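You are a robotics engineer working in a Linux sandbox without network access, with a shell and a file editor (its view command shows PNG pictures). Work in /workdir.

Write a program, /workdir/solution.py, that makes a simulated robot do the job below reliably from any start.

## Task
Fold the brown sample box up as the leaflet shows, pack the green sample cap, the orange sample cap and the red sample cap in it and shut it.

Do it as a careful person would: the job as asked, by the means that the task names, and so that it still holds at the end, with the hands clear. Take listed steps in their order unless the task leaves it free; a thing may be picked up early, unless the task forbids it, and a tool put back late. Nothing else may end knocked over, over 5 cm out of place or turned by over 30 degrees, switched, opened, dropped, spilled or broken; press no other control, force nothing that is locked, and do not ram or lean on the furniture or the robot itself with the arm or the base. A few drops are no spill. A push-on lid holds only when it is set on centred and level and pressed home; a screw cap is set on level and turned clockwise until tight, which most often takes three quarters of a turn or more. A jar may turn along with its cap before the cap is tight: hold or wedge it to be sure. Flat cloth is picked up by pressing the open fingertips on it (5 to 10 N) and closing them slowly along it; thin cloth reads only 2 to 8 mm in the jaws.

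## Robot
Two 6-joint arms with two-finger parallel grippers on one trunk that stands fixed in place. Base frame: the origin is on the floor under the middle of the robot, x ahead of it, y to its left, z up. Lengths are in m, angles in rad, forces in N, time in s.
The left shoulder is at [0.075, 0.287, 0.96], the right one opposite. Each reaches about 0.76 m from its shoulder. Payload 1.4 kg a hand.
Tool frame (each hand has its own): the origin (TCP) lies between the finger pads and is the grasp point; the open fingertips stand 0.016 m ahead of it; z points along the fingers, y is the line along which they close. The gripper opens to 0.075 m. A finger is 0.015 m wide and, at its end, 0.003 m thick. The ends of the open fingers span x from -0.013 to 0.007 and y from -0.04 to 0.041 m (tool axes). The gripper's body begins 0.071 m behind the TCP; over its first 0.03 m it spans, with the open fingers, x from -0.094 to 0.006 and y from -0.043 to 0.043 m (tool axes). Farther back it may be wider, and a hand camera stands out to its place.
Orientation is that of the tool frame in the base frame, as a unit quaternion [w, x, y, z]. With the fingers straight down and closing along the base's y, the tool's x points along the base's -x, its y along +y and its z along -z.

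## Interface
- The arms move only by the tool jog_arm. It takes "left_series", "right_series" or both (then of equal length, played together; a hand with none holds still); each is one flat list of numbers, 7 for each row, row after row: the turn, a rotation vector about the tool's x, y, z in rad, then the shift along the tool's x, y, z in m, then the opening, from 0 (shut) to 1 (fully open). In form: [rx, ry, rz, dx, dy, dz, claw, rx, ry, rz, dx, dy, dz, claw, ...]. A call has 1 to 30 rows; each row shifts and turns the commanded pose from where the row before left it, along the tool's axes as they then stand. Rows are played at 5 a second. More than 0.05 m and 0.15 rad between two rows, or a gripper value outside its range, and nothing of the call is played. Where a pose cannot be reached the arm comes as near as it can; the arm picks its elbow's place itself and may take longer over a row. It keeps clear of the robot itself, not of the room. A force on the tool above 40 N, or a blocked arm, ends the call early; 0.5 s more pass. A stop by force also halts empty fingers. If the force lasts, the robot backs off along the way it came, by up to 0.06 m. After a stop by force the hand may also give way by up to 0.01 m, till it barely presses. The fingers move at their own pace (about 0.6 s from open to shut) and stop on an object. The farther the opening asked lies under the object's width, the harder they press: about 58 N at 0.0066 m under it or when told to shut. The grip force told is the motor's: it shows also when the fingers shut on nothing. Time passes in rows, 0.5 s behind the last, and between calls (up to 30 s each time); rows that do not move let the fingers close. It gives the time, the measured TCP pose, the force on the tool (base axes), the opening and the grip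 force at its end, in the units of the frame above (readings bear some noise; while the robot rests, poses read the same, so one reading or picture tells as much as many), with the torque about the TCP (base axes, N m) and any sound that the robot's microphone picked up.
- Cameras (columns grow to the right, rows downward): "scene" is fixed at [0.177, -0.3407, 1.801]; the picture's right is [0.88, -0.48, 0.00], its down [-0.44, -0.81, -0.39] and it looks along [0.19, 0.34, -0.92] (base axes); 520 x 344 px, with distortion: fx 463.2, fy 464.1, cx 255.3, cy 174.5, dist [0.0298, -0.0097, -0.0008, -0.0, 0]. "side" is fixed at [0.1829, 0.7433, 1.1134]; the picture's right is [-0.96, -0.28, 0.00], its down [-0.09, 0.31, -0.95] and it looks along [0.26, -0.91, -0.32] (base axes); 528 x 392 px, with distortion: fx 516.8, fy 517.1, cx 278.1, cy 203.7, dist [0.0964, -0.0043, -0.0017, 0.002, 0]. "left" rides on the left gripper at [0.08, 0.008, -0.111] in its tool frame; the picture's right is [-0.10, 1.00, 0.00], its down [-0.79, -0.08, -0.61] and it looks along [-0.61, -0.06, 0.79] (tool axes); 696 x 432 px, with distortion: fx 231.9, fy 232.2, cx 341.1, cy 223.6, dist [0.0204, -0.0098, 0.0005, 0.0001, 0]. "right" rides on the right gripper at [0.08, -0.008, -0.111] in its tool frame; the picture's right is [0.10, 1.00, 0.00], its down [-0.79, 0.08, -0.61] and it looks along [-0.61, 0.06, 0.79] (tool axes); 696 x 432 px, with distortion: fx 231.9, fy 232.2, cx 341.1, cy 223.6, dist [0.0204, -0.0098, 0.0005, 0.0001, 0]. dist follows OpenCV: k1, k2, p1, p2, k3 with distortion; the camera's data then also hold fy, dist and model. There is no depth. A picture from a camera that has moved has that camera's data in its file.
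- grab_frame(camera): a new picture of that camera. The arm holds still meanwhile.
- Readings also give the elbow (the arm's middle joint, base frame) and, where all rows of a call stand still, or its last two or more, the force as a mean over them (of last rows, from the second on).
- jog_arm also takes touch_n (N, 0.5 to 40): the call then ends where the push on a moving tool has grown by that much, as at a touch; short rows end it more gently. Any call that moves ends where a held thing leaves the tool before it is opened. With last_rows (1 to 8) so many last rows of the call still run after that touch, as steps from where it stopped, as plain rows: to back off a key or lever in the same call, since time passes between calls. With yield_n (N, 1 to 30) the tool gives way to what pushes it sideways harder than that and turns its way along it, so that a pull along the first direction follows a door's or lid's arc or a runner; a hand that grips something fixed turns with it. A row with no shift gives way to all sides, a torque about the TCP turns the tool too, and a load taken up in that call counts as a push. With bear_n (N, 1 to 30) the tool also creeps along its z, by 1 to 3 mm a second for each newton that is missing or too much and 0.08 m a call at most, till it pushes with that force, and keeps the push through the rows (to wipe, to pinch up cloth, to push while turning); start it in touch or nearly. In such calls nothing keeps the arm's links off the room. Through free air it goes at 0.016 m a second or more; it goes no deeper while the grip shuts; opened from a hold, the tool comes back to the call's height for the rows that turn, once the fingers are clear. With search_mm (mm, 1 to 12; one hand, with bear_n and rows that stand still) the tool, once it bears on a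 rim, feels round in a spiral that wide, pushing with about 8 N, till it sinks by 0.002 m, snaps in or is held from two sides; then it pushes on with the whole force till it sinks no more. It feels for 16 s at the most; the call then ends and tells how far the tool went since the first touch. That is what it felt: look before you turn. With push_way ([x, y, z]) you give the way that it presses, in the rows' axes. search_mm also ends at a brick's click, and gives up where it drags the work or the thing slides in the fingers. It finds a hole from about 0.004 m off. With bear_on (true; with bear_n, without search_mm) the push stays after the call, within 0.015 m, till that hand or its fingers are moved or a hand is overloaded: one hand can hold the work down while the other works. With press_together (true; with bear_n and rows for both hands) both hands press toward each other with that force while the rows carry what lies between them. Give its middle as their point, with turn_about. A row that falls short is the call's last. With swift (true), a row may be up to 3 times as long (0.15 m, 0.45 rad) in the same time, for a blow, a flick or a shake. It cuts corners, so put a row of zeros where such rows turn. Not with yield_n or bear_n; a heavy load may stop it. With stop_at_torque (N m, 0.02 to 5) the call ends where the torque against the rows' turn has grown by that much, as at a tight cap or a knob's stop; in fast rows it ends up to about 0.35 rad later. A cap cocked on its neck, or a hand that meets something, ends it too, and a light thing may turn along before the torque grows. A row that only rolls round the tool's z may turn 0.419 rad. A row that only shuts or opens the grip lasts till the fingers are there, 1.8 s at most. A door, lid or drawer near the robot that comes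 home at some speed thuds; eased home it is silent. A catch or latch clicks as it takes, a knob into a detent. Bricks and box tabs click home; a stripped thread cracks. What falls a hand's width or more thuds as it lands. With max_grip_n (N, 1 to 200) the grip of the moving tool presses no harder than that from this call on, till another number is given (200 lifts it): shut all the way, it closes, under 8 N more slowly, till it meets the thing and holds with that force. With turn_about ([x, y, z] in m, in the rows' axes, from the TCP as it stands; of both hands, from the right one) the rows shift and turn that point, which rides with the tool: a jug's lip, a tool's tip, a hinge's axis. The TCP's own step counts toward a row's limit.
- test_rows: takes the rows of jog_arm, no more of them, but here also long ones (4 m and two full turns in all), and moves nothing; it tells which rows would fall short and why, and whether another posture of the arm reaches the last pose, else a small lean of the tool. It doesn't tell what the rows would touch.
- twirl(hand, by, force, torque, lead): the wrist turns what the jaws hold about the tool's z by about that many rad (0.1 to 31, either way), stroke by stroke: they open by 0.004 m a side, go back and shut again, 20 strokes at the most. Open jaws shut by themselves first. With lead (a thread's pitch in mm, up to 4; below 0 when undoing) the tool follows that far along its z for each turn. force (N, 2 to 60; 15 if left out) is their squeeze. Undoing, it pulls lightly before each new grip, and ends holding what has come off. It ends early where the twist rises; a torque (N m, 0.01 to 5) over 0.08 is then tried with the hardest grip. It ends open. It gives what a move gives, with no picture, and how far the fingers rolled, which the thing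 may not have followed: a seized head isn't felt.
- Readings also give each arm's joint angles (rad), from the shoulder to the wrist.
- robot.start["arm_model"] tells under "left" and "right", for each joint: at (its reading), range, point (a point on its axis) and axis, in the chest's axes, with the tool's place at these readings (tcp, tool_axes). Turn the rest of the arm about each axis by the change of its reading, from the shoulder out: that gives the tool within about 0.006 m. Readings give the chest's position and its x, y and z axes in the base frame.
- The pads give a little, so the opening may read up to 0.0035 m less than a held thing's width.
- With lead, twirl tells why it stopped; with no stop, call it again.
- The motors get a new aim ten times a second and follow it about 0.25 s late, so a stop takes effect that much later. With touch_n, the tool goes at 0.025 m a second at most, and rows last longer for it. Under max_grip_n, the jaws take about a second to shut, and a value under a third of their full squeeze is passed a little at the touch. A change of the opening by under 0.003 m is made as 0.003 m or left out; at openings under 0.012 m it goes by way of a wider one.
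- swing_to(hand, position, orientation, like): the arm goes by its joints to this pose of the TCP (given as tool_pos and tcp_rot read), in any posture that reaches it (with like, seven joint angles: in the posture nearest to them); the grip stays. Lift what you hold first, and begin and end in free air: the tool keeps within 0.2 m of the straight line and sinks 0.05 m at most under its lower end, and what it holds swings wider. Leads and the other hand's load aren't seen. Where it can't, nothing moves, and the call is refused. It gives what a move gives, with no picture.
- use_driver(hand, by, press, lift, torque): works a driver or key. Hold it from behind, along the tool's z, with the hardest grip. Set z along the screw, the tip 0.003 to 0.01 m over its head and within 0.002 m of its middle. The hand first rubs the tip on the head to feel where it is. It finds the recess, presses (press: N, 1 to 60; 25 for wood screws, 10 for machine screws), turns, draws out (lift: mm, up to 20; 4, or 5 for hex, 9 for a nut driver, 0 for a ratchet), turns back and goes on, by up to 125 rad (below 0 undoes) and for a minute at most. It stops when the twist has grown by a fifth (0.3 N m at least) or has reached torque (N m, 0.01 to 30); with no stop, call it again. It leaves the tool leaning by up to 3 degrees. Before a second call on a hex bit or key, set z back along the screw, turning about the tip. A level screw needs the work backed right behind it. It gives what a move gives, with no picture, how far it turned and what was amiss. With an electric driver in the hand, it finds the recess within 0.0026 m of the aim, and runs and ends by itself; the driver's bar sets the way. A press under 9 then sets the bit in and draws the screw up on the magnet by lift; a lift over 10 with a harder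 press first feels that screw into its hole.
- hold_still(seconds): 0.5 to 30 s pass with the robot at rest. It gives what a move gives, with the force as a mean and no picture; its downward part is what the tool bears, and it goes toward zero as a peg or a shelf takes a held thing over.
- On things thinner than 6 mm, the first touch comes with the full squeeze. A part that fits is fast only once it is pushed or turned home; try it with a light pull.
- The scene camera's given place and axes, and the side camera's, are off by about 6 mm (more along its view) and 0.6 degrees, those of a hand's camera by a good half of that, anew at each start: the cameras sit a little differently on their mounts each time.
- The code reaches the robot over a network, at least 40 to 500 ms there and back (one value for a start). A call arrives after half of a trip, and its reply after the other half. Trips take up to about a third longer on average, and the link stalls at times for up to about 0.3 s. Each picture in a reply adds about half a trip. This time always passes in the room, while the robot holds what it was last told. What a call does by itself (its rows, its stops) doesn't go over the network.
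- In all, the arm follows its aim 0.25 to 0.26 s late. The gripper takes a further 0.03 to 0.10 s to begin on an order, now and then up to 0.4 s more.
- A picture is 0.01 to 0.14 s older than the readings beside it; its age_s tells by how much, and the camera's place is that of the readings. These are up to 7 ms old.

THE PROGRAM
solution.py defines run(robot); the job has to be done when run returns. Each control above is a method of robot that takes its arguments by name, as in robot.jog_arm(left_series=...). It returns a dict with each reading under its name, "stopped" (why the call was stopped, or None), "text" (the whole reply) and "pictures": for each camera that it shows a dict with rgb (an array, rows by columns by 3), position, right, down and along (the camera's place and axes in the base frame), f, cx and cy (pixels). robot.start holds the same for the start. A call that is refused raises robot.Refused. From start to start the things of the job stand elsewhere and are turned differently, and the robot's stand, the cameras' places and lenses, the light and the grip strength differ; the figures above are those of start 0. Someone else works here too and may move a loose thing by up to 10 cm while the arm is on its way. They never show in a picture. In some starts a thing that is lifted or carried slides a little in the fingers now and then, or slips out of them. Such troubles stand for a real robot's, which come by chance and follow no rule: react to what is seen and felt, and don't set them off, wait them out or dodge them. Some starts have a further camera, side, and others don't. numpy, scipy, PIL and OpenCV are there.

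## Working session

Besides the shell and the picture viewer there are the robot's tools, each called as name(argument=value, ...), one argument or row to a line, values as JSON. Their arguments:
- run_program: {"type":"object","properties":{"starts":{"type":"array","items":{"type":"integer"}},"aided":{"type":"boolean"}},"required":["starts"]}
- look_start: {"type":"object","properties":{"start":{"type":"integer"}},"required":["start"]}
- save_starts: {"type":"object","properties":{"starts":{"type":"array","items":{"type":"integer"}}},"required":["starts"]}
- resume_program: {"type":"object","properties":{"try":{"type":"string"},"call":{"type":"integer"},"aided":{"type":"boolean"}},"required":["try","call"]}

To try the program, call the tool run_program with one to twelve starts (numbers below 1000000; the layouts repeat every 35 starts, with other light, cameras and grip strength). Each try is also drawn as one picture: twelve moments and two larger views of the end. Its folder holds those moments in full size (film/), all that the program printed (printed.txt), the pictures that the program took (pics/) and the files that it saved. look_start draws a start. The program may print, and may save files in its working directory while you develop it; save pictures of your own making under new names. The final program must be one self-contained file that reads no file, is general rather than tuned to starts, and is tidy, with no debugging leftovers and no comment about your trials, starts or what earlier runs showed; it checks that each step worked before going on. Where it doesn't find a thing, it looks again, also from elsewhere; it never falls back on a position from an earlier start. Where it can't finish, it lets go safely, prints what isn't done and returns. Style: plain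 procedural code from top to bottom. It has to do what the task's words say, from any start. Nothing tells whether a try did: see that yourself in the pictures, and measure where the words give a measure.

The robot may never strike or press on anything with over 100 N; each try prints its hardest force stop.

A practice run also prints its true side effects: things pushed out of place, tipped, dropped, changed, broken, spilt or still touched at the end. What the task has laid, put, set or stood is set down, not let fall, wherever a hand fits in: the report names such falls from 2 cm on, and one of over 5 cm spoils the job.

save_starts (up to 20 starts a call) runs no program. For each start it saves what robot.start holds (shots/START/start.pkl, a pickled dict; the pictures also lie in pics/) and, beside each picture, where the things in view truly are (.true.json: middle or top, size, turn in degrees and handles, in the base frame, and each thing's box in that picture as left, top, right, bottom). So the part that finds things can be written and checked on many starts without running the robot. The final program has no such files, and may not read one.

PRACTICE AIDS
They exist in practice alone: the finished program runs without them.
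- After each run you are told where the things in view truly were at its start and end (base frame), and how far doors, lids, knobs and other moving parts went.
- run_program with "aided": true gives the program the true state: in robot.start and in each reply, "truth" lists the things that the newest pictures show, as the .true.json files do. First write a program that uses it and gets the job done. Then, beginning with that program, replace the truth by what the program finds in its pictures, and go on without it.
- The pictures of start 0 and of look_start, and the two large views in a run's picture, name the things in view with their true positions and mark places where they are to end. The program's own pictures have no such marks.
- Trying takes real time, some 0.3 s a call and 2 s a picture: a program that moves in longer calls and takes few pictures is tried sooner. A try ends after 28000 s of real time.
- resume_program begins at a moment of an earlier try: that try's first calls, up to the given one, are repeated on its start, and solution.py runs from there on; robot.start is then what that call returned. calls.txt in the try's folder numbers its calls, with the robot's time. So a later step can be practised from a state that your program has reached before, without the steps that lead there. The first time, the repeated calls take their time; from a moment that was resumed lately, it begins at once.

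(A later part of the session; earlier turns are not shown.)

```bash
cd /workdir; cat src/a_arms.py
```

```text
"""Folds a die-cut mailer box, packs three caps in it and shuts it, with two arms.

The flat blank first serves as a calibration target for both arms. Each crease is then started by a pinch, folded
well past its place to beat the spring of the card, and measured in the hand cameras against a jointed model.
The base frame is in metres. The box frame is in millimetres: u from the front wall to the lid, v to the left of
that, z up from the table. Angles of tools and creases are in degrees, joint angles in radians.
"""
import re
from itertools import cycle
from types import SimpleNamespace

import cv2
import numpy as np
from scipy.ndimage import (binary_fill_holes, distance_transform_edt, gaussian_filter1d, map_coordinates,
                           uniform_filter1d)
from scipy.optimize import least_squares
from scipy.spatial.transform import Rotation

HANDS = ("left", "right")
SIDE = {"left": 1, "right": -1}
OTHER = {"left": "right", "right": "left"}
TABLE = 0.74
UP = np.array([0.0, 0.0, 1.0])
FINGERS_DOWN = np.diag([-1.0, 1.0, -1.0])
WRIST_TO_TOOL = np.array([[0.0, 0, 1], [0, 1, 0], [-1, 0, 0]])
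TOOL_OFFSET = np.array([0.044, 0, 0.1663])
JOINT_LOW = np.array([-2.58, -1.535, 0.27, -1.535, 0.035, -2.059])
JOINT_HIGH = np.array([3.01, 2.059, 3.054, 1.535, 3.106, 2.059])
JOINT_STIFFNESS = np.array([80, 80, 80, 10, 10, 10.0])
JOINT_FRICTION = np.radians([0.4, 1.1, 0.85, 1.0, 0.75, 0.8])
JOINT_PLAY = np.radians([0.14, 0.09, 0.08, 0.16, 0.14, 0.25])
JOINT_SAG = np.radians([0, 0, 0, 0.7, 0.7, 0.3])
FULL_GRIP = 200
# The robot keeps these balls (x, y, z in the tool frame, radius) off its shoulders and the block under its trunk
GUARD_BALLS = np.array([(-15, 0, -47, 49), (-69, 0, -87, 61), (85, 0, -124, 33), (-44, 0, -166, 45)]) / 1000
TRUNK = np.array([0.144, 0.414, 0.85])
LEAFLET_TOP = TABLE + 0.27

NOW = SimpleNamespace(robot=None, reply=None, sounds="", box=None, free=None, leaflets=None, caps={}, places={})
ARM = {hand: SimpleNamespace() for hand in HANDS}


class Trouble(Exception):
    """A move was stopped or can't be made, or a check failed."""


# ---------------------------------------------------------------- geometry

def rot(vector):
    return cv2.Rodrigues(np.asarray(vector, float))[0]


def rotvec(matrix):
    return cv2.Rodrigues(matrix)[0].ravel()


def about(axis, degrees):
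    return rot(np.asarray(axis, float) * np.radians(degrees))


def norm(vector):
    return float(np.linalg.norm(vector))


def sin(degrees):
    return np.sin(np.radians(degrees))


def cos(degrees):
    return np.cos(np.radians(degrees))


def wrap(degrees):
    return (degrees + 180) % 360 - 180


def facing(yaw, pitch=0.0, roll=0.0):
    """Fingers down and the camera looking toward yaw; pitch tips the fingers that way, roll to the left of it."""
    return about(UP, yaw) @ about((1, 0, 0), roll) @ about((0, -1, 0), pitch) @ FINGERS_DOWN


def fingertip(x=1.0, y=0.0):
    """A point in the plane of the fingertips, from millimetres along the tool's x and y."""
    return np.array([x, y, 16.0]) / 1000


# ---------------------------------------------------------------- arm model

def shoulder(hand):
    return np.array([0.06, 0.3 * SIDE[hand], 0.96])


def chain(hand, q):
    """The nominal tool place and axes, and the place and axis of each joint."""
    s = SIDE[hand]
    links = (((0, 0, -s), 0, (0.02, 0, 0)), ((0, 1, 0), 0, (0, 0, 0.264)), ((0, 1, 0), np.pi / 2, (0.245, 0, 0.06)),
             ((0, 1, 0), 0, (0.074, 0, 0)), ((0, 0, s), np.pi / 2, (0, 0, 0)), ((-s, 0, 0), 0, (0, 0, 0)))
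    place, turn, origins, axes = shoulder(hand), np.eye(3), [], []
    for angle, (axis, zero, link) in zip(q, links):
        origins.append(place)
        axes.append(turn @ axis)
        turn = turn @ rot(np.multiply(axis, angle - zero))
        place = place + turn @ link
    turn = turn @ WRIST_TO_TOOL
    return place + turn @ TOOL_OFFSET, turn, np.array(origins), np.array(axes)


def jacobian(hand, q, point):
    place, turn, origins, axes = chain(hand, q)
    return np.cross(axes, place + turn @ point - origins).T


def inverse(hand, place, turn):
    """The nominal joint angles for a tool pose."""
    s = SIDE[hand]
    wrist = place - turn @ TOOL_OFFSET - shoulder(hand)
    swing = np.arctan2(wrist[1], wrist[0])
    local = rot(-swing * UP) @ turn @ WRIST_TO_TOOL.T
    dip = np.arctan2(-local[2, 0], local[0, 0])
    out, up = np.hypot(*wrist[:2]) - 0.02 - 0.074 * np.cos(dip), wrist[2] + 0.074 * np.sin(dip)
    upper, fore = 0.264, np.hypot(0.245, 0.06)
    stretch = (out ** 2 + up ** 2 - upper ** 2 - fore ** 2) / (2 * upper * fore)
    if abs(stretch) > 1:
        raise Trouble(f"the {hand} arm can't reach {np.round(place, 3)}")
    bend = np.arccos(stretch)
    lift = np.arctan2(out, up) - np.arctan2(fore * np.sin(bend), upper + fore * np.cos(bend))
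    elbow = bend + np.arctan2(0.06, 0.245)
    return np.array([-s * swing, lift, elbow, dip - lift - elbow + np.pi / 2,
                     np.pi / 2 + s * np.arcsin(np.clip(local[1, 0], -1, 1)),
                     -s * np.arctan2(-local[1, 2], local[1, 1])])


def sag(hand, q):
    """How far the wrist joints give under the gripper's weight."""
    return JOINT_SAG * jacobian(hand, q, (-0.035, 0, -0.1))[2] * -8.8


def true_pose(hand, q, error):
    """The tool pose for joint readings q. error holds six joint offsets, then the shoulder's shift and tilt."""
    q = q + error[:6]
    place, turn = chain(hand, q + sag(hand, q))[:2]
    tilt = rot((*error[9:11], 0))
    return shoulder(hand) + error[6:9] + tilt @ (place - shoulder(hand)), tilt @ turn


def solve(hand, at, turn, point, spare=0.03):
    """The joint readings at which a point of the tool truly lies at the given place."""
    error = ARM[hand].error
    tilt = rot((*error[9:11], 0)).T
    q = inverse(hand, shoulder(hand) + tilt @ (at - turn @ point - shoulder(hand) - error[6:9]), tilt @ turn)
    q = q - sag(hand, q) - error[:6]
    if np.any(q < JOINT_LOW + spare) or np.any(q > JOINT_HIGH - spare):
        raise Trouble(f"a joint of the {hand} arm is at its limit for {np.round(at, 3)}")
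    return q


def clearance(hand, at, turn, point=fingertip()):
    """How far the arm keeps off the robot and the leaflets; far below zero for a joint near its limit."""
    try:
        q = solve(hand, at, turn, point, spare=0.1)
    except Trouble:
        return -1
    place, axes, origins, _ = chain(hand, q)
    balls = place + GUARD_BALLS[:, :3] @ axes.T
    to_trunk = np.linalg.norm(np.maximum(np.abs(balls) - TRUNK, 0), axis=1)
    to_shoulder = np.linalg.norm(np.maximum(np.abs(balls - shoulder(hand)) - 0.048 * UP, 0), axis=1) - 0.04
    wrist = np.array([0.3 * origins[2] + 0.7 * origins[3], origins[3], origins[4]])
    to_leaflets = np.maximum(sample(NOW.leaflets, cell(wrist)), wrist[:, 2] - LEAFLET_TOP) - 0.045
    return min((np.minimum(to_trunk, to_shoulder) - GUARD_BALLS[:, 3]).min(), to_leaflets.min()) if q[2] > 0.62 else -1


def can_reach(hand, at, turn):
    return clearance(hand, at, turn) > 0.011


def less_play(hand, q):
    """Joint readings, less the play on the side that each motor pulls to."""
    return q - JOINT_PLAY * np.clip((ARM[hand].command_q - q) / (JOINT_FRICTION - JOINT_PLAY), -1, 1)


def joints(hand):
    return less_play(hand, np.delete(NOW.reply[hand + "_joint angles"], 2))


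def where(hand):
    """The true place of the tool point in use, and the tool's axes."""
    place, turn = true_pose(hand, joints(hand), ARM[hand].error)
    return place + turn @ ARM[hand].aim["point"], turn


def gap(hand):
    return NOW.reply[hand + "_gripper_width"] * 1000


# ---------------------------------------------------------------- moving

def rebase(hand):
    """Takes the measured pose as the command, as the robot does at the start and after a stop."""
    arm = ARM[hand]
    w, x, y, z = NOW.reply[hand + "_tcp_rot"]
    arm.command = np.array(NOW.reply[hand + "_tool_pos"]), Rotation.from_quat([x, y, z, w]).as_matrix()
    arm.command_q = np.delete(NOW.reply[hand + "_joint angles"], 2)


def aim_here(hand):
    arm = ARM[hand]
    arm.q, arm.heading = joints(hand), np.zeros(6)
    at, turn = where(hand)
    arm.aim.update(at=at, turn=turn, push=np.zeros(3))


def to(at=None, turn=None, gap=None, push=None, point=None):
    """A waypoint: the place of a tool point, the tool's axes, the opening in mm and the force to push with."""
    given = dict(at=at, turn=turn, gap=gap, push=push, point=point)
    return {key: value for key, value in given.items() if value is not None}


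def use(hand, point):
    """Steers another point of the tool from now on."""
    aim = ARM[hand].aim
    aim.update(at=aim["at"] + aim["turn"] @ (point - aim["point"]), point=point)


def target(hand, q, aim):
    """The joint command that leads q by the friction and by what it takes to push as aimed."""
    arm = ARM[hand]
    arm.heading = np.clip(arm.heading + (q - arm.q) / np.radians(0.15), -1, 1)
    arm.q = q
    lead = np.where(arm.heading > 0, *arm.friction) * arm.heading
    lead = lead + jacobian(hand, q, aim["point"]).T @ aim["push"] / JOINT_STIFFNESS
    return np.clip(q + lead, JOINT_LOW + 0.02, JOINT_HIGH - 0.02), aim["gap"]


def row(hand, q, opening):
    arm = ARM[hand]
    (place, turn), (new_place, new_turn) = arm.command, chain(hand, q)[:2]
    shift, twist = turn.T @ (new_place - place), rotvec(turn.T @ new_turn)
    share = 1 / max(1, norm(shift) / 0.049, norm(twist) / 0.148)
    arm.command, arm.command_q = (place + turn @ shift * share, turn @ rot(twist * share)), q
    return [float(value) for value in (*twist * share, *shift * share, np.clip(opening / 75, 0, 1))]


def play(targets, **options):
    """Plays joint commands for one or both hands. Springy card can look like a lost load: that stop is passed."""
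    NOW.sounds = ""
    for _ in range(20):
        count = len(next(iter(targets.values())))
        if not count:
            return
        idle = {hand: [(arm.command_q, arm.aim["gap"])] * count for hand, arm in ARM.items()}
        series = {hand + "_series": [value for step in steps[:30] for value in row(hand, *step)]
                  for hand, steps in targets.items()}
        NOW.reply = NOW.robot.jog_arm(**series, **options)
        text = NOW.reply["text"]
        NOW.sounds += " ".join(re.findall("heard.*", text))
        if not NOW.reply["stopped"] and "out of reach" not in text:
            targets = {hand: steps[30:] for hand, steps in targets.items()}
            continue
        for hand in HANDS:
            rebase(hand)
        stop = re.search(r"stopped in row (\d+)", text)
        if not stop or "left the tool" not in text:
            break
        done = min(int(stop.group(1)), count) - 1
        targets = {hand: steps[done:done + 1] + steps[done:] for hand, steps in {**idle, **targets}.items()}
    for hand in HANDS:
        aim_here(hand)
    raise Trouble(f"a move was cut short ({NOW.reply['stopped']})")


def blend(start, end, share):
    mixed = {key: start[key] + (end[key] - start[key]) * share for key in ("at", "push", "point")}
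    return dict(mixed, gap=end["gap"], turn=start["turn"] @ rot(rotvec(start["turn"].T @ end["turn"]) * share))


def move(ways, step=0.025, turn_step=0.11, push_step=5, hold=1, **options):
    """Moves one or both hands along straight lines through their waypoints, then holds for some rows."""
    aims = {hand: [ARM[hand].aim] for hand in ways}
    for leg in zip(*ways.values()):
        ends = {hand: (aims[hand][-1], {**aims[hand][-1], **way}) for hand, way in zip(ways, leg)}
        count = max(max(1, norm(b["at"] - a["at"]) / step, norm(b["point"] - a["point"]) / step,
                        norm(rotvec(a["turn"].T @ b["turn"])) / turn_step, norm(b["push"] - a["push"]) / push_step)
                    for a, b in ends.values())
        count = int(np.ceil(count - 1e-6))
        for hand in ways:
            aims[hand] += [blend(*ends[hand], (i + 1) / count) for i in range(count)]
    aims = {hand: steps[1:] + steps[-1:] * hold for hand, steps in aims.items()}
    poses = {hand: [solve(hand, aim["at"], aim["turn"], aim["point"]) for aim in aims[hand]] for hand in ways}
    for hand in ways:
        ARM[hand].aim = aims[hand][-1]
    play({hand: [target(hand, *pair) for pair in zip(poses[hand], aims[hand])] for hand in ways}, **options)


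def go(hand, *ways, **options):
    move({hand: ways}, **options)


def travel(ways, hold=0, **options):
    """Moves one or both hands by their joints through free air."""
    aims = {hand: {**ARM[hand].aim, "push": np.zeros(3), "point": fingertip(), **way} for hand, way in ways.items()}
    ends = {hand: (ARM[hand].q, solve(hand, aim["at"], aim["turn"], aim["point"])) for hand, aim in aims.items()}
    count = 1
    for hand in ways:
        poses = [chain(hand, q) for q in np.linspace(*ends[hand], 11)]
        for a, b in zip(poses, poses[1:]):
            count = max(count, 10 * norm(b[0] - a[0]) / 0.04, 10 * norm(rotvec(a[1].T @ b[1])) / 0.125)
        ARM[hand].aim = aims[hand]
    shares = np.minimum(1, np.arange(1, np.ceil(count) + 1 + hold) / np.ceil(count))
    play({hand: [target(hand, a + (b - a) * share, aims[hand]) for share in shares]
          for hand, (a, b) in ends.items()}, **options)


def settle(hand, tries=2):
    """Learns each joint's friction from where it came to rest, and closes in on the aim."""
    arm = ARM[hand]
    for left in range(tries, -1, -1):
        arm.q = joints(hand)
        lag = (arm.command_q - arm.q) * arm.heading
        for j in np.flatnonzero(np.abs(arm.heading) > 0.99):
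            arm.friction[int(arm.heading[j] < 0), j] = np.clip(lag[j], 0.2 * JOINT_FRICTION[j], 2.4 * JOINT_FRICTION[j])
        if not left or norm(where(hand)[0] - arm.aim["at"]) < 0.0012:
            return
        go(hand, to(), hold=2)


def servo(ways, most, **options):
    """Follows waypoints against a load, each hand pushing harder (up to most newtons) for what it falls short."""
    for leg in zip(*ways.values()):
        move({hand: [way] for hand, way in zip(ways, leg)}, **options)
        for hand in ways:
            aim = ARM[hand].aim
            levers = jacobian(hand, joints(hand), aim["point"])
            push = aim["push"] + 0.6 * np.linalg.solve(levers / JOINT_STIFFNESS @ levers.T, aim["at"] - where(hand)[0])
            aim["push"] = push * most / max(most, norm(push))


def wait(seconds):
    NOW.reply = NOW.robot.hold_still(seconds=seconds)
```

```bash
cd /workdir; cat src/b_sight.py src/c_setup.py
```

```text
# ---------------------------------------------------------------- box model

def rectangle(u0, u1, v0, v1):
    return [(u0, v0), (u1, v0), (u1, v1), (u0, v1)]


def blank_panels():
    """name -> (parent, a point on the crease, the way the panel points when flat, convex outlines), in mm."""
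    panels = {
        "front": ("base", (-66.7, 0), (-1, 0), [rectangle(-107.7, -66.7, -101.5, 101.5)]),
        "top": ("front", (-107.7, 0), (-1, 0), [rectangle(-114.5, -107.7, -97, 97)]),
        "inner": ("top", (-114.5, 0), (-1, 0), [rectangle(-154.5, -114.5, -97, 97), rectangle(-157.5, -154, 40, 73),
                                                rectangle(-157.5, -154, -73, -40)]),
        "back": ("base", (66.6, 0), (1, 0), [rectangle(66.6, 107.5, -101.5, 101.5)]),
        "lid": ("back", (107.5, 0), (1, 0), [rectangle(107.5, 230.5, -97, 97)]),
        "flap": ("lid", (230.5, 0), (1, 0), [[(230.5, -91), (262.7, -80), (262.7, 80), (230.5, 91)]])}
    front_ear = np.array([(-63.2, 104.5), (-116.8, 104.5), (-116.8, 130.2), (-100, 141), (-63.2, 141)])
    back_ear = np.array([(63.2, 104.5), (110, 104.5), (110, 130.5), (92, 141), (63.2, 141)])
    wing = np.array([(114, 97), (117, 107.5), (127, 118.5), (137, 124.5), (149, 129.5), (210.5, 129.5), (222, 97)])
    for name, s in SIDE.items():
        panels[name + " side"] = ("base", (0, s * 101.5), (0, s), [rectangle(-63.2, 63.2, s * 101.5, s * 142.5)])
        panels[name + " front ear"] = (name + " side", (-63.2, 0), (-1, 0), [front_ear * (1, s)])
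        panels[name + " back ear"] = (name + " side", (63.2, 0), (1, 0), [back_ear * (1, s)])
        panels[name + " wing"] = ("lid", (0, s * 97), (0, s), [wing * (1, s)])
    return panels


def flat(points):
    return np.insert(np.asarray(points, float), 2, 0, axis=-1)


def edge_samples(outline):
    """Points every few millimetres along an outline, with the outward direction at each."""
    samples = []
    for a, b in zip(outline, np.roll(outline, -1, axis=0)):
        length = norm(b - a)
        out = np.cross(b - a, UP) / length
        out *= np.sign(out @ (a - outline.mean(0)))
        samples += [(a + (b - a) * s / length, out) for s in np.arange(length % 0.005 / 2 + 0.0025, length, 0.005)]
    return np.array(samples)


PANELS = blank_panels()
OUTLINES = [("base", flat(rectangle(-66.7, 66.6, -101.5, 101.5)) / 1000)]
OUTLINES += [(name, flat(outline) / 1000) for name, panel in PANELS.items() for outline in panel[3]]
EDGES = [edge_samples(outline) for _, outline in OUTLINES]
HALF_CARD = 0.0015
POSE = ("x", "y", "yaw")


def panel_frames(box):
    """For each panel, the shift and turn that take its flat outline to the base frame."""
    frames = {"base": (np.array([box["x"], box["y"], TABLE + HALF_CARD]), about(UP, box["yaw"]))}
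    for name, (parent, crease, out, _) in PANELS.items():
        place, turn = frames[parent]
        crease, fold = flat(crease) / 1000, about((out[1], -out[0], 0), box[name])
        frames[name] = place + turn @ (crease - fold @ crease), turn @ fold
    return frames


def solids(box):
    """The corners of each convex piece of card, in the base frame."""
    frames = panel_frames(box)
    return [frames[name][0] + np.vstack([outline + HALF_CARD * UP, outline - HALF_CARD * UP]) @ frames[name][1].T
            for name, outline in OUTLINES]


def edge_points(box):
    """For each edge sample: its place, the outward direction and the panel's normal, in the base frame."""
    frames = panel_frames(box)
    parts = []
    for (name, _), samples in zip(OUTLINES, EDGES):
        place, turn = frames[name]
        parts.append([place + samples[:, 0] @ turn.T, samples[:, 1] @ turn.T, np.tile(turn[:, 2], (len(samples), 1))])
    return [np.vstack(column) for column in zip(*parts)]


def paint(shape, pieces):
    mask = np.zeros(shape, np.uint8)
    for piece in pieces:
        cv2.fillConvexPoly(mask, cv2.convexHull(np.int32(np.clip(piece, -4000, 4000) * 8)), 1, shift=3)
    return mask


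def along(u, v, z):
    """A direction or force in the box's axes."""
    return about(UP, NOW.box["yaw"]) @ np.array([u, v, z], float)


def spot(u, v, z=0.0):
    """A place in the box's frame."""
    return np.array([NOW.box["x"], NOW.box["y"], TABLE]) + along(u, v, z) / 1000


def in_box(place):
    return about(UP, -NOW.box["yaw"]) @ (place - spot(0, 0)) * 1000


# ---------------------------------------------------------------- pictures

MOUNT = {"left": (np.array([0.0804, 0.0078, -0.111]), rot([-0.4963, -0.5477, 1.6016])),
         "right": (np.array([0.0804, -0.0079, -0.1104]), rot([-0.5335, -0.4838, 1.4154]))}
CELL = 0.004
GRID = np.stack(np.meshgrid(np.arange(0, 0.9, CELL), np.arange(-0.7, 0.7, CELL), indexing="ij"), axis=-1)
CARD_OVER_TABLE = 0.18


def mount(hand, error):
    """The camera's pose in the tool frame. The last six entries of error are its shift and turn."""
    return MOUNT[hand][0] + error[11:14], rot(error[14:17]) @ MOUNT[hand][1]


def camera_pose(hand, q, error):
    (place, turn), (offset, tilt) = true_pose(hand, q, error), mount(hand, error)
    return place + turn @ offset, turn @ tilt


def project(view, points, pose=None):
    place, turn = pose or view.pose
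    seen = (points - place) @ turn
    x, y = np.moveaxis(seen[..., :2] / np.maximum(seen[..., 2:], 1e-3), -1, 0)
    k1, k2, p1, p2, k3 = view.dist
    r2 = np.minimum(x * x + y * y, 4)
    gain = 1 + r2 * (k1 + r2 * (k2 + r2 * k3))
    return np.stack([view.f * (x * gain + 2 * p1 * x * y + p2 * (r2 + 2 * x * x)) + view.cx,
                     view.fy * (y * gain + p1 * (r2 + 2 * y * y) + 2 * p2 * x * y) + view.cy], axis=-1)


def from_above(view, image, height=0.0):
    """An image as it falls on a level plane over the table, cell by cell of GRID."""
    pixels = np.float32(project(view, np.insert(GRID, 2, TABLE + height, axis=-1)))
    return cv2.remap(np.float32(image), pixels[..., 0], pixels[..., 1], cv2.INTER_LINEAR)


def cell(points):
    """Places as (column, row) of GRID."""
    return ((points[..., :2] - GRID[0, 0]) / CELL)[..., ::-1]


def sample(image, pixels):
    return map_coordinates(image, [pixels[..., 1], pixels[..., 0]], order=1)


def classify(view):
    """Adds the picture's log colours, its warmth, and card: 1 on card, -1 on the table, 0 on anything else."""
    view.logs = np.log(cv2.GaussianBlur(np.float32(view.rgb), (0, 0), 0.8) + 2)
    red, green, blue = np.moveaxis(view.logs, -1, 0)
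    view.warmth = red - blue
    beige = (np.abs(green - (red + blue) / 2) < 0.12) & (red > np.log(30))
    near = (np.abs(GRID - (0.4, 0)) < (0.22, 0.4)).all(-1) & (from_above(view, beige) > 0.99)
    light, warmth = from_above(view, red)[near], from_above(view, view.warmth)[near]
    view.light = red - np.percentile(np.append(light, 0), 80)
    bright = from_above(view, view.light)[near] > -0.7
    counts = gaussian_filter1d(np.histogram(warmth[bright], 80, (0, 0.8))[0] + 1.0, 1.5)
    shift = round(CARD_OVER_TABLE * 100)
    table = (8 + np.argmax(counts[8:46] * counts[8 + shift:46 + shift]) + 0.5) / 100
    excess = view.warmth - table
    known = beige & (excess > -0.09) & (excess < 0.42) & ((view.light > -1) | (excess > CARD_OVER_TABLE))
    view.card = np.float32(np.clip((excess - CARD_OVER_TABLE / 2) / 0.05, -1, 1) * known)
    return view


def take_view(camera):
    """A new picture with the camera's true pose. A hand camera's given pose tells the joint readings for it."""
    view = SimpleNamespace(**NOW.robot.grab_frame(camera=camera)["pictures"][camera], camera=camera)
    axes = Rotation.from_matrix(np.array([view.right, view.down, view.along]).T).as_matrix()
    view.pose = np.array(view.position), axes
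    if camera in HANDS:
        turn = axes @ MOUNT[camera][1].T
        view.q = less_play(camera, inverse(camera, view.position - turn @ MOUNT[camera][0], turn))
        view.pose = camera_pose(camera, view.q, ARM[camera].error)
    return classify(view)


# ---------------------------------------------------------------- finding the box

def silhouette(view, box, pose=None):
    return paint(view.card.shape, [project(view, solid, pose) for solid in solids(box)])


def search(views, box, turns, reach):
    """Slides the box's outline over the table in the given turns, and gives the best place in each, best first."""
    maps = [from_above(view, view.card, 0.003) for view in views]
    middle = np.array([box["x"], box["y"]])
    half = 90
    found = []
    for turn in turns:
        score = 0
        for view, seen in zip(views, maps):
            eye = view.pose[0]
            shadows = [eye + (solid - eye) * (eye[2] - TABLE - 0.003) / np.maximum(eye[2] - solid[:, 2:], 0.02)
                       for solid in solids({**box, "yaw": box["yaw"] + turn})]
            mask = paint((2 * half + 1,) * 2, [cell(shadow) - cell(middle) + half for shadow in shadows])
            score = score + cv2.filter2D(seen, -1, 2.0 * mask - cv2.dilate(mask, np.ones((9, 9))),
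                                         borderType=cv2.BORDER_CONSTANT)
        score[np.linalg.norm(GRID - middle, axis=-1) > reach] = -np.inf
        x, y = GRID.reshape(-1, 2)[score.argmax()]
        found.append((score.max(), {**box, "x": x, "y": y, "yaw": box["yaw"] + turn}))
    return [box for _, box in sorted(found, key=lambda pair: -pair[0])]


def match_edges(view, box, pose, reach):
    """Looks for the step from card to table within reach pixels of each edge on the box's silhouette."""
    places, outs, normals = edge_points(box)
    middle = project(view, places, pose)
    across = (project(view, places + 0.001 * np.cross(outs, normals), pose) - middle)[:, ::-1] * (1, -1)
    across /= np.linalg.norm(across, axis=1, keepdims=True) + 1e-9
    across *= np.sign(((project(view, places + 0.001 * outs, pose) - middle) * across).sum(1))[:, None]
    faces = HALF_CARD * np.sign(((project(view, places + 0.001 * normals, pose) - middle) * across).sum(1))[:, None]
    pixels = project(view, places + faces * normals, pose)
    mask = np.float32(silhouette(view, box, pose))
    exposed = sum(sample(mask, pixels + across * far) for far in (2.5, 4.5, 7)) < 0.1
    exposed &= (np.abs(sample(view.card, pixels + across * 4)) > 0.3) & (np.abs(sample(view.card, pixels - across * 4)) > 0.3)
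    offsets = np.arange(-reach - 5, reach + 5.1, 0.5)
    lines = pixels[:, None] + across[:, None] * offsets[:, None]
    means = uniform_filter1d(sample(view.card, lines), 7, axis=1)
    steps = means[:, :-12] - means[:, 12:]
    slopes = -gaussian_filter1d(sample(view.warmth, lines), 2, axis=1, order=1)[:, 6:-6] * (steps > 1.2)
    best = np.clip((slopes * (1 - 0.3 * np.abs(offsets[6:-6]) / reach)).argmax(1), 2, slopes.shape[1] - 3)
    window = best[:, None] + np.arange(-2, 3)
    weights = np.maximum(np.take_along_axis(slopes, window, 1), 0) ** 2
    found = (weights * offsets[6:-6][window]).sum(1) / (weights.sum(1) + 1e-12)
    good = np.flatnonzero(exposed & (weights.min(1) > 0) & (np.abs(found) < reach))
    return SimpleNamespace(index=good, faces=faces[good], across=across[good], exposed=int(exposed.sum()),
                           pixels=pixels[good] + across[good] * found[good, None])


def fit(views, box, spread, slack, reaches):
    """Fits the box's entries named in spread, and each camera's pose within slack (m, rad), to the card's edges."""
    names = list(spread)
    scales = np.r_[list(spread.values()), np.tile(np.repeat(slack, 3), len(views))]

    def unpack(x):
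        x = x * scales
        moved = {**box, **{name: box[name] + change for name, change in zip(names, x)}}
        shifts = x[len(names):].reshape(-1, 6)
        return moved, [(view.pose[0] + s[:3], rot(s[3:]) @ view.pose[1]) for view, s in zip(views, shifts)]

    def misses(x):
        moved, poses = unpack(x)
        places, _, normals = edge_points(moved)
        return np.concatenate([((project(view, places[m.index] + m.faces * normals[m.index], pose) - m.pixels)
                                * m.across).sum(1) for view, pose, m in zip(views, poses, matches)])

    x = np.zeros(len(scales))
    for reach in reaches:
        moved, poses = unpack(x)
        matches = [match_edges(view, moved, pose, reach) for view, pose in zip(views, poses)]
        for _ in range(4):
            miss = misses(x)
            weight = 1 / np.sqrt(1 + (miss / max(0.7, reach / 5)) ** 2)
            slope = np.array([misses(x + 1e-4 * unit) - miss for unit in np.eye(len(x))]).T / 1e-4 * weight[:, None]
            certainty = slope.T @ slope + np.eye(len(x))
            x = x - np.linalg.solve(certainty, slope.T @ (miss * weight) + x)
    moved, poses = unpack(x)
    hits = int((np.abs(misses(x)) < 1.2).sum())
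    return SimpleNamespace(box=moved, poses=poses, hits=hits, share=hits / max(1, sum(m.exposed for m in matches)),
                           doubt=np.linalg.inv(certainty) * np.outer(scales, scales))


def coverage(views, box):
    """How much more card than table the box's silhouettes cover, in pixels."""
    return sum(view.card[silhouette(view, box) > 0].sum() for view in views)


def scan(views, box, name, low, high):
    """The angle of one crease that covers best; the present one, where the pictures don't tell."""
    return max(np.arange(low, high + 1, 4.0), key=lambda a: coverage(views, {**box, name: a}) - 0.5 * abs(a - box[name]))


# ---------------------------------------------------------------- calibration

# x, y toward the hand's own side, height, then yaw, pitch and roll toward the other side
CALIBRATION_POSES = ((0.36, 0.14, 0.20, 0, 8, 12), (0.36, 0.24, 0.13, 75, 15, 0), (0.38, 0.17, 0.09, 0, 12, 50),
                     (0.45, 0.08, 0.11, 10, 28, 0), (0.35, 0.05, 0.10, 10, 25, -35), (0.36, 0.02, 0.10, -55, 0, 12),
                     (0.29, 0.06, 0.10, 20, 0, 0))
ARM_DOUBT = np.repeat([0.04, 0.006, 0.014, 0.003, 0.006], [6, 3, 2, 3, 3])
FINGER_APEXES = np.array([(0.0065, -0.0395, 0.016), (0.0065, 0.0395, 0.016)])


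def resting(hand):
    return to(np.array([0.27, 0.32 * SIDE[hand] - 0.02, 0.91]), facing(0))


def rest(*hands):
    away = [hand for hand in hands if norm(ARM[hand].aim["at"] - resting(hand)["at"]) > 0.02]
    if away:
        travel({hand: resting(hand) for hand in away})


def find_apexes(view):
    """Where the two open fingertips end in a hand camera's picture; not a number where the background is dark."""
    apexes = np.full((2, 2), np.nan)
    for k, (column, line) in enumerate(np.int32(project(view, FINGER_APEXES, MOUNT[view.camera]))):
        patch = np.float32(view.rgb[line - 16:line + 16, column - 20:column + 20, 0])
        patch = cv2.resize(cv2.GaussianBlur(patch, (0, 0), 0.6), None, fx=4, fy=4, interpolation=cv2.INTER_CUBIC)
        dark, light = np.percentile(patch, 2), np.median(patch[:40])
        labels = cv2.connectedComponents(np.uint8(patch < (dark + light) / 2))[1]
        lines, columns = np.nonzero(labels == np.bincount(labels[-1], minlength=2)[1:].argmax() + 1)
        if light > 2 * dark and len(lines) and lines.min() > 8:
            apexes[k] = column - 20.375 + columns[lines < lines.min() + 4].mean() / 4, line - 16.5 + lines.min() / 4
    return apexes


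def fit_arms(views, box):
    """Fits both arms' errors to the camera poses seen against the blank. Gives the worst view's misfit."""
    middle = np.array([box["x"], box["y"], TABLE])
    noise = np.diag(np.repeat([0.0005, 0.002], 3) ** 2)
    weights = [np.linalg.cholesky(np.linalg.inv(view.doubt + noise)).T for view in views]
    apexes = {view.camera: (view, np.ma.median(np.ma.masked_invalid(
        [other.apexes for other in views if other.camera == view.camera]), axis=0)) for view in views}
    scales = np.r_[ARM_DOUBT, ARM_DOUBT, 0.03, 0.03, 0.1]

    def misses(x):
        x = x * scales
        errors, shift, turn = dict(zip(HANDS, x[:34].reshape(2, 17))), flat(x[34:36]), rot(x[36] * UP)
        parts = []
        for view, weight in zip(views, weights):
            place, axes = camera_pose(view.camera, view.q, errors[view.camera])
            seen_place, seen_axes = middle + shift + turn @ (view.seen[0] - middle), turn @ view.seen[1]
            parts.append(weight @ np.r_[place - seen_place, rotvec(axes @ seen_axes.T)])
        for hand, (view, pixels) in apexes.items():
            parts.append(np.ma.filled(project(view, FINGER_APEXES, mount(hand, errors[hand])) - pixels, 0).ravel() / 0.6)
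        return np.concatenate(parts + [x / scales])

    result = least_squares(misses, np.zeros(len(scales)), loss="soft_l1", f_scale=2, ftol=1e-4)
    x = result.x * scales
    for hand, error in zip(HANDS, x[:34].reshape(2, 17)):
        ARM[hand].error = error
        aim_here(hand)
    for view in views:
        view.pose = camera_pose(view.camera, view.q, ARM[view.camera].error)
    NOW.box = {**box, "x": box["x"] + x[34], "y": box["y"] + x[35], "yaw": box["yaw"] + np.degrees(x[36])}
    return np.sqrt((result.fun[:6 * len(views)].reshape(-1, 6) ** 2).mean(1)).max()


def sight_blank(view, box):
    """Adds to a view the pose that its camera must have if the flat blank lies as box says."""
    near = search([view], box, np.arange(-9, 10, 3), 0.08)[0]
    turn = about(UP, box["yaw"] - near["yaw"])
    place = flat([box["x"], box["y"]]) + turn @ (view.pose[0] - flat([near["x"], near["y"]]))
    result = fit([SimpleNamespace(**{**vars(view), "pose": (place, turn @ view.pose[1])})], box, {}, (0.015, 0.06),
                 (20, 14, 9, 6, 4, 3))
    view.seen, view.doubt, view.apexes = result.poses[0], result.doubt * 2, find_apexes(view)
    return result.hits > 60 and result.share > 0.75


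def calibrate():
    """Finds the flat blank and looks at it from many postures with each hand."""
    for _ in range(3):
        travel({hand: dict(resting(hand), gap=75) for hand in HANDS}, hold=3)
        overview = [take_view(camera) for camera in ("scene", *HANDS)]
        blank = {"x": 0.4, "y": 0.0, "yaw": 0.0, **dict.fromkeys(PANELS, 0.0)}
        blank = search(overview, blank, np.arange(0, 360, 6), 0.35)[0]
        views = []
        for hand in HANDS:
            s = SIDE[hand]
            for x, y, height, yaw, pitch, roll in CALIBRATION_POSES:
                travel({hand: to(np.array([x, s * y, TABLE + height]), facing(-s * yaw, pitch, -s * roll))}, hold=4)
                settle(hand, tries=0)
                view = take_view(hand)
                if sight_blank(view, blank):
                    views.append(view)
                    if len(views) == 1 or views[-2].camera != hand:
                        fit_arms(views, blank)
            travel({hand: to(np.array([0.3, s * 0.15, 0.9]), facing(0))})
            rest(hand)
        if all(sum(view.camera == hand for view in views) >= 5 for hand in HANDS) and fit_arms(views, blank) < 3:
            for view in overview[1:]:
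                view.pose = camera_pose(view.camera, view.q, ARM[view.camera].error)
            return overview + views
    raise Trouble("the flat box wasn't seen well enough to calibrate the arms")


# ---------------------------------------------------------------- table and caps

CAPS = ("green", "orange", "red")
CAP_RADIUS, CAP_HEIGHT = 0.029, 0.026


def cap_colours(view):
    red, green, blue = np.moveaxis(view.logs, -1, 0)
    fiery = (red - green > 0.42) & (red - blue > 0.9)
    yellowish = green - blue > 0.6 * (red - green)
    return {"green": (green - red > 0.55) & (green - blue > 0.38), "orange": fiery & yellowish, "red": fiery & ~yellowish}


def find_cap(views, colour):
    """The place of a cap in the nearest view that shows it whole, or None."""
    found = []
    for view in views:
        mask = np.uint8(from_above(view, cap_colours(view)[colour], CAP_HEIGHT / 2) > 0.5)
        for contour in cv2.findContours(mask, cv2.RETR_EXTERNAL, cv2.CHAIN_APPROX_SIMPLE)[0]:
            moments = cv2.moments(cv2.convexHull(contour))
            if moments["m00"] < 80:
                continue
            place = GRID[0, 0] + CELL * np.array([moments["m01"], moments["m10"]]) / moments["m00"]
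            sight = np.append(place, TABLE) - view.pose[0]
            radius = CAP_RADIUS - CELL / 2
            whole = np.pi * radius ** 2 + 2 * radius * CAP_HEIGHT * norm(sight[:2]) / -sight[2]
            misfit = abs(moments["m00"] * CELL ** 2 / whole - 1)
            if misfit < 0.25 and place[0] < 0.78 and abs(place[1]) < 0.58:
                found.append((norm(sight) + 2 * misfit, *place))
    return np.array(min(found)[1:]) if found else None


def distances(marked):
    """For each cell of GRID, how far it is to the nearest marked one."""
    return distance_transform_edt(marked == 0) * CELL if marked.any() else np.ones(marked.shape)


def room(start, way):
    """How far the free table goes from a place in a direction."""
    steps = np.arange(0, 0.8, CELL)
    return steps[np.argmin(sample(np.float32(NOW.free), cell(np.array(start) + np.outer(steps, way))) > 0.5)]


def table_edges():
    """The x of the table's near edge, the x where the free table ends ahead, and the y of its right edge."""
    far = 0.4 + min(room((0.4, y), (1, 0)) for y in (-0.1, 0, 0.1))
    return 0.4 - room((0.4, 0), (-1, 0)), far, -room((0.4, 0), (0, -1))


def map_table(views):
    """Marks the cells that more views show as table or card than as floor, leaflet or anything else."""
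    votes = 0
    for view in views:
        labels = cv2.connectedComponents(cv2.erode(np.uint8(view.card != 0), np.ones((3, 3))))[1]
        table = (labels > 0) & (np.bincount(labels.ravel())[labels] > 6000)
        grey = (view.light < -0.7) & (view.logs[..., 1] - view.logs[..., 0] < 0.15)
        caps = cv2.dilate(np.uint8(sum(cap_colours(view).values())), np.ones((9, 9))) > 0
        votes = votes + from_above(view, np.where(table, 1, np.where(grey | caps, 0, -1)))
    disc = cv2.getStructuringElement(cv2.MORPH_ELLIPSE, (19, 19))
    free = cv2.morphologyEx(np.uint8(votes > 0.5), cv2.MORPH_CLOSE, disc) & (votes > -1.5)
    labels = cv2.connectedComponents(cv2.morphologyEx(free, cv2.MORPH_OPEN, disc))[1]
    NOW.free = binary_fill_holes(labels == np.bincount(labels[labels > 0]).argmax())
    near, _, right = table_edges()
    NOW.leaflets = distances(~NOW.free & (GRID[..., 0] > near + 0.08) & (GRID[..., 1] > right + 0.05))
```

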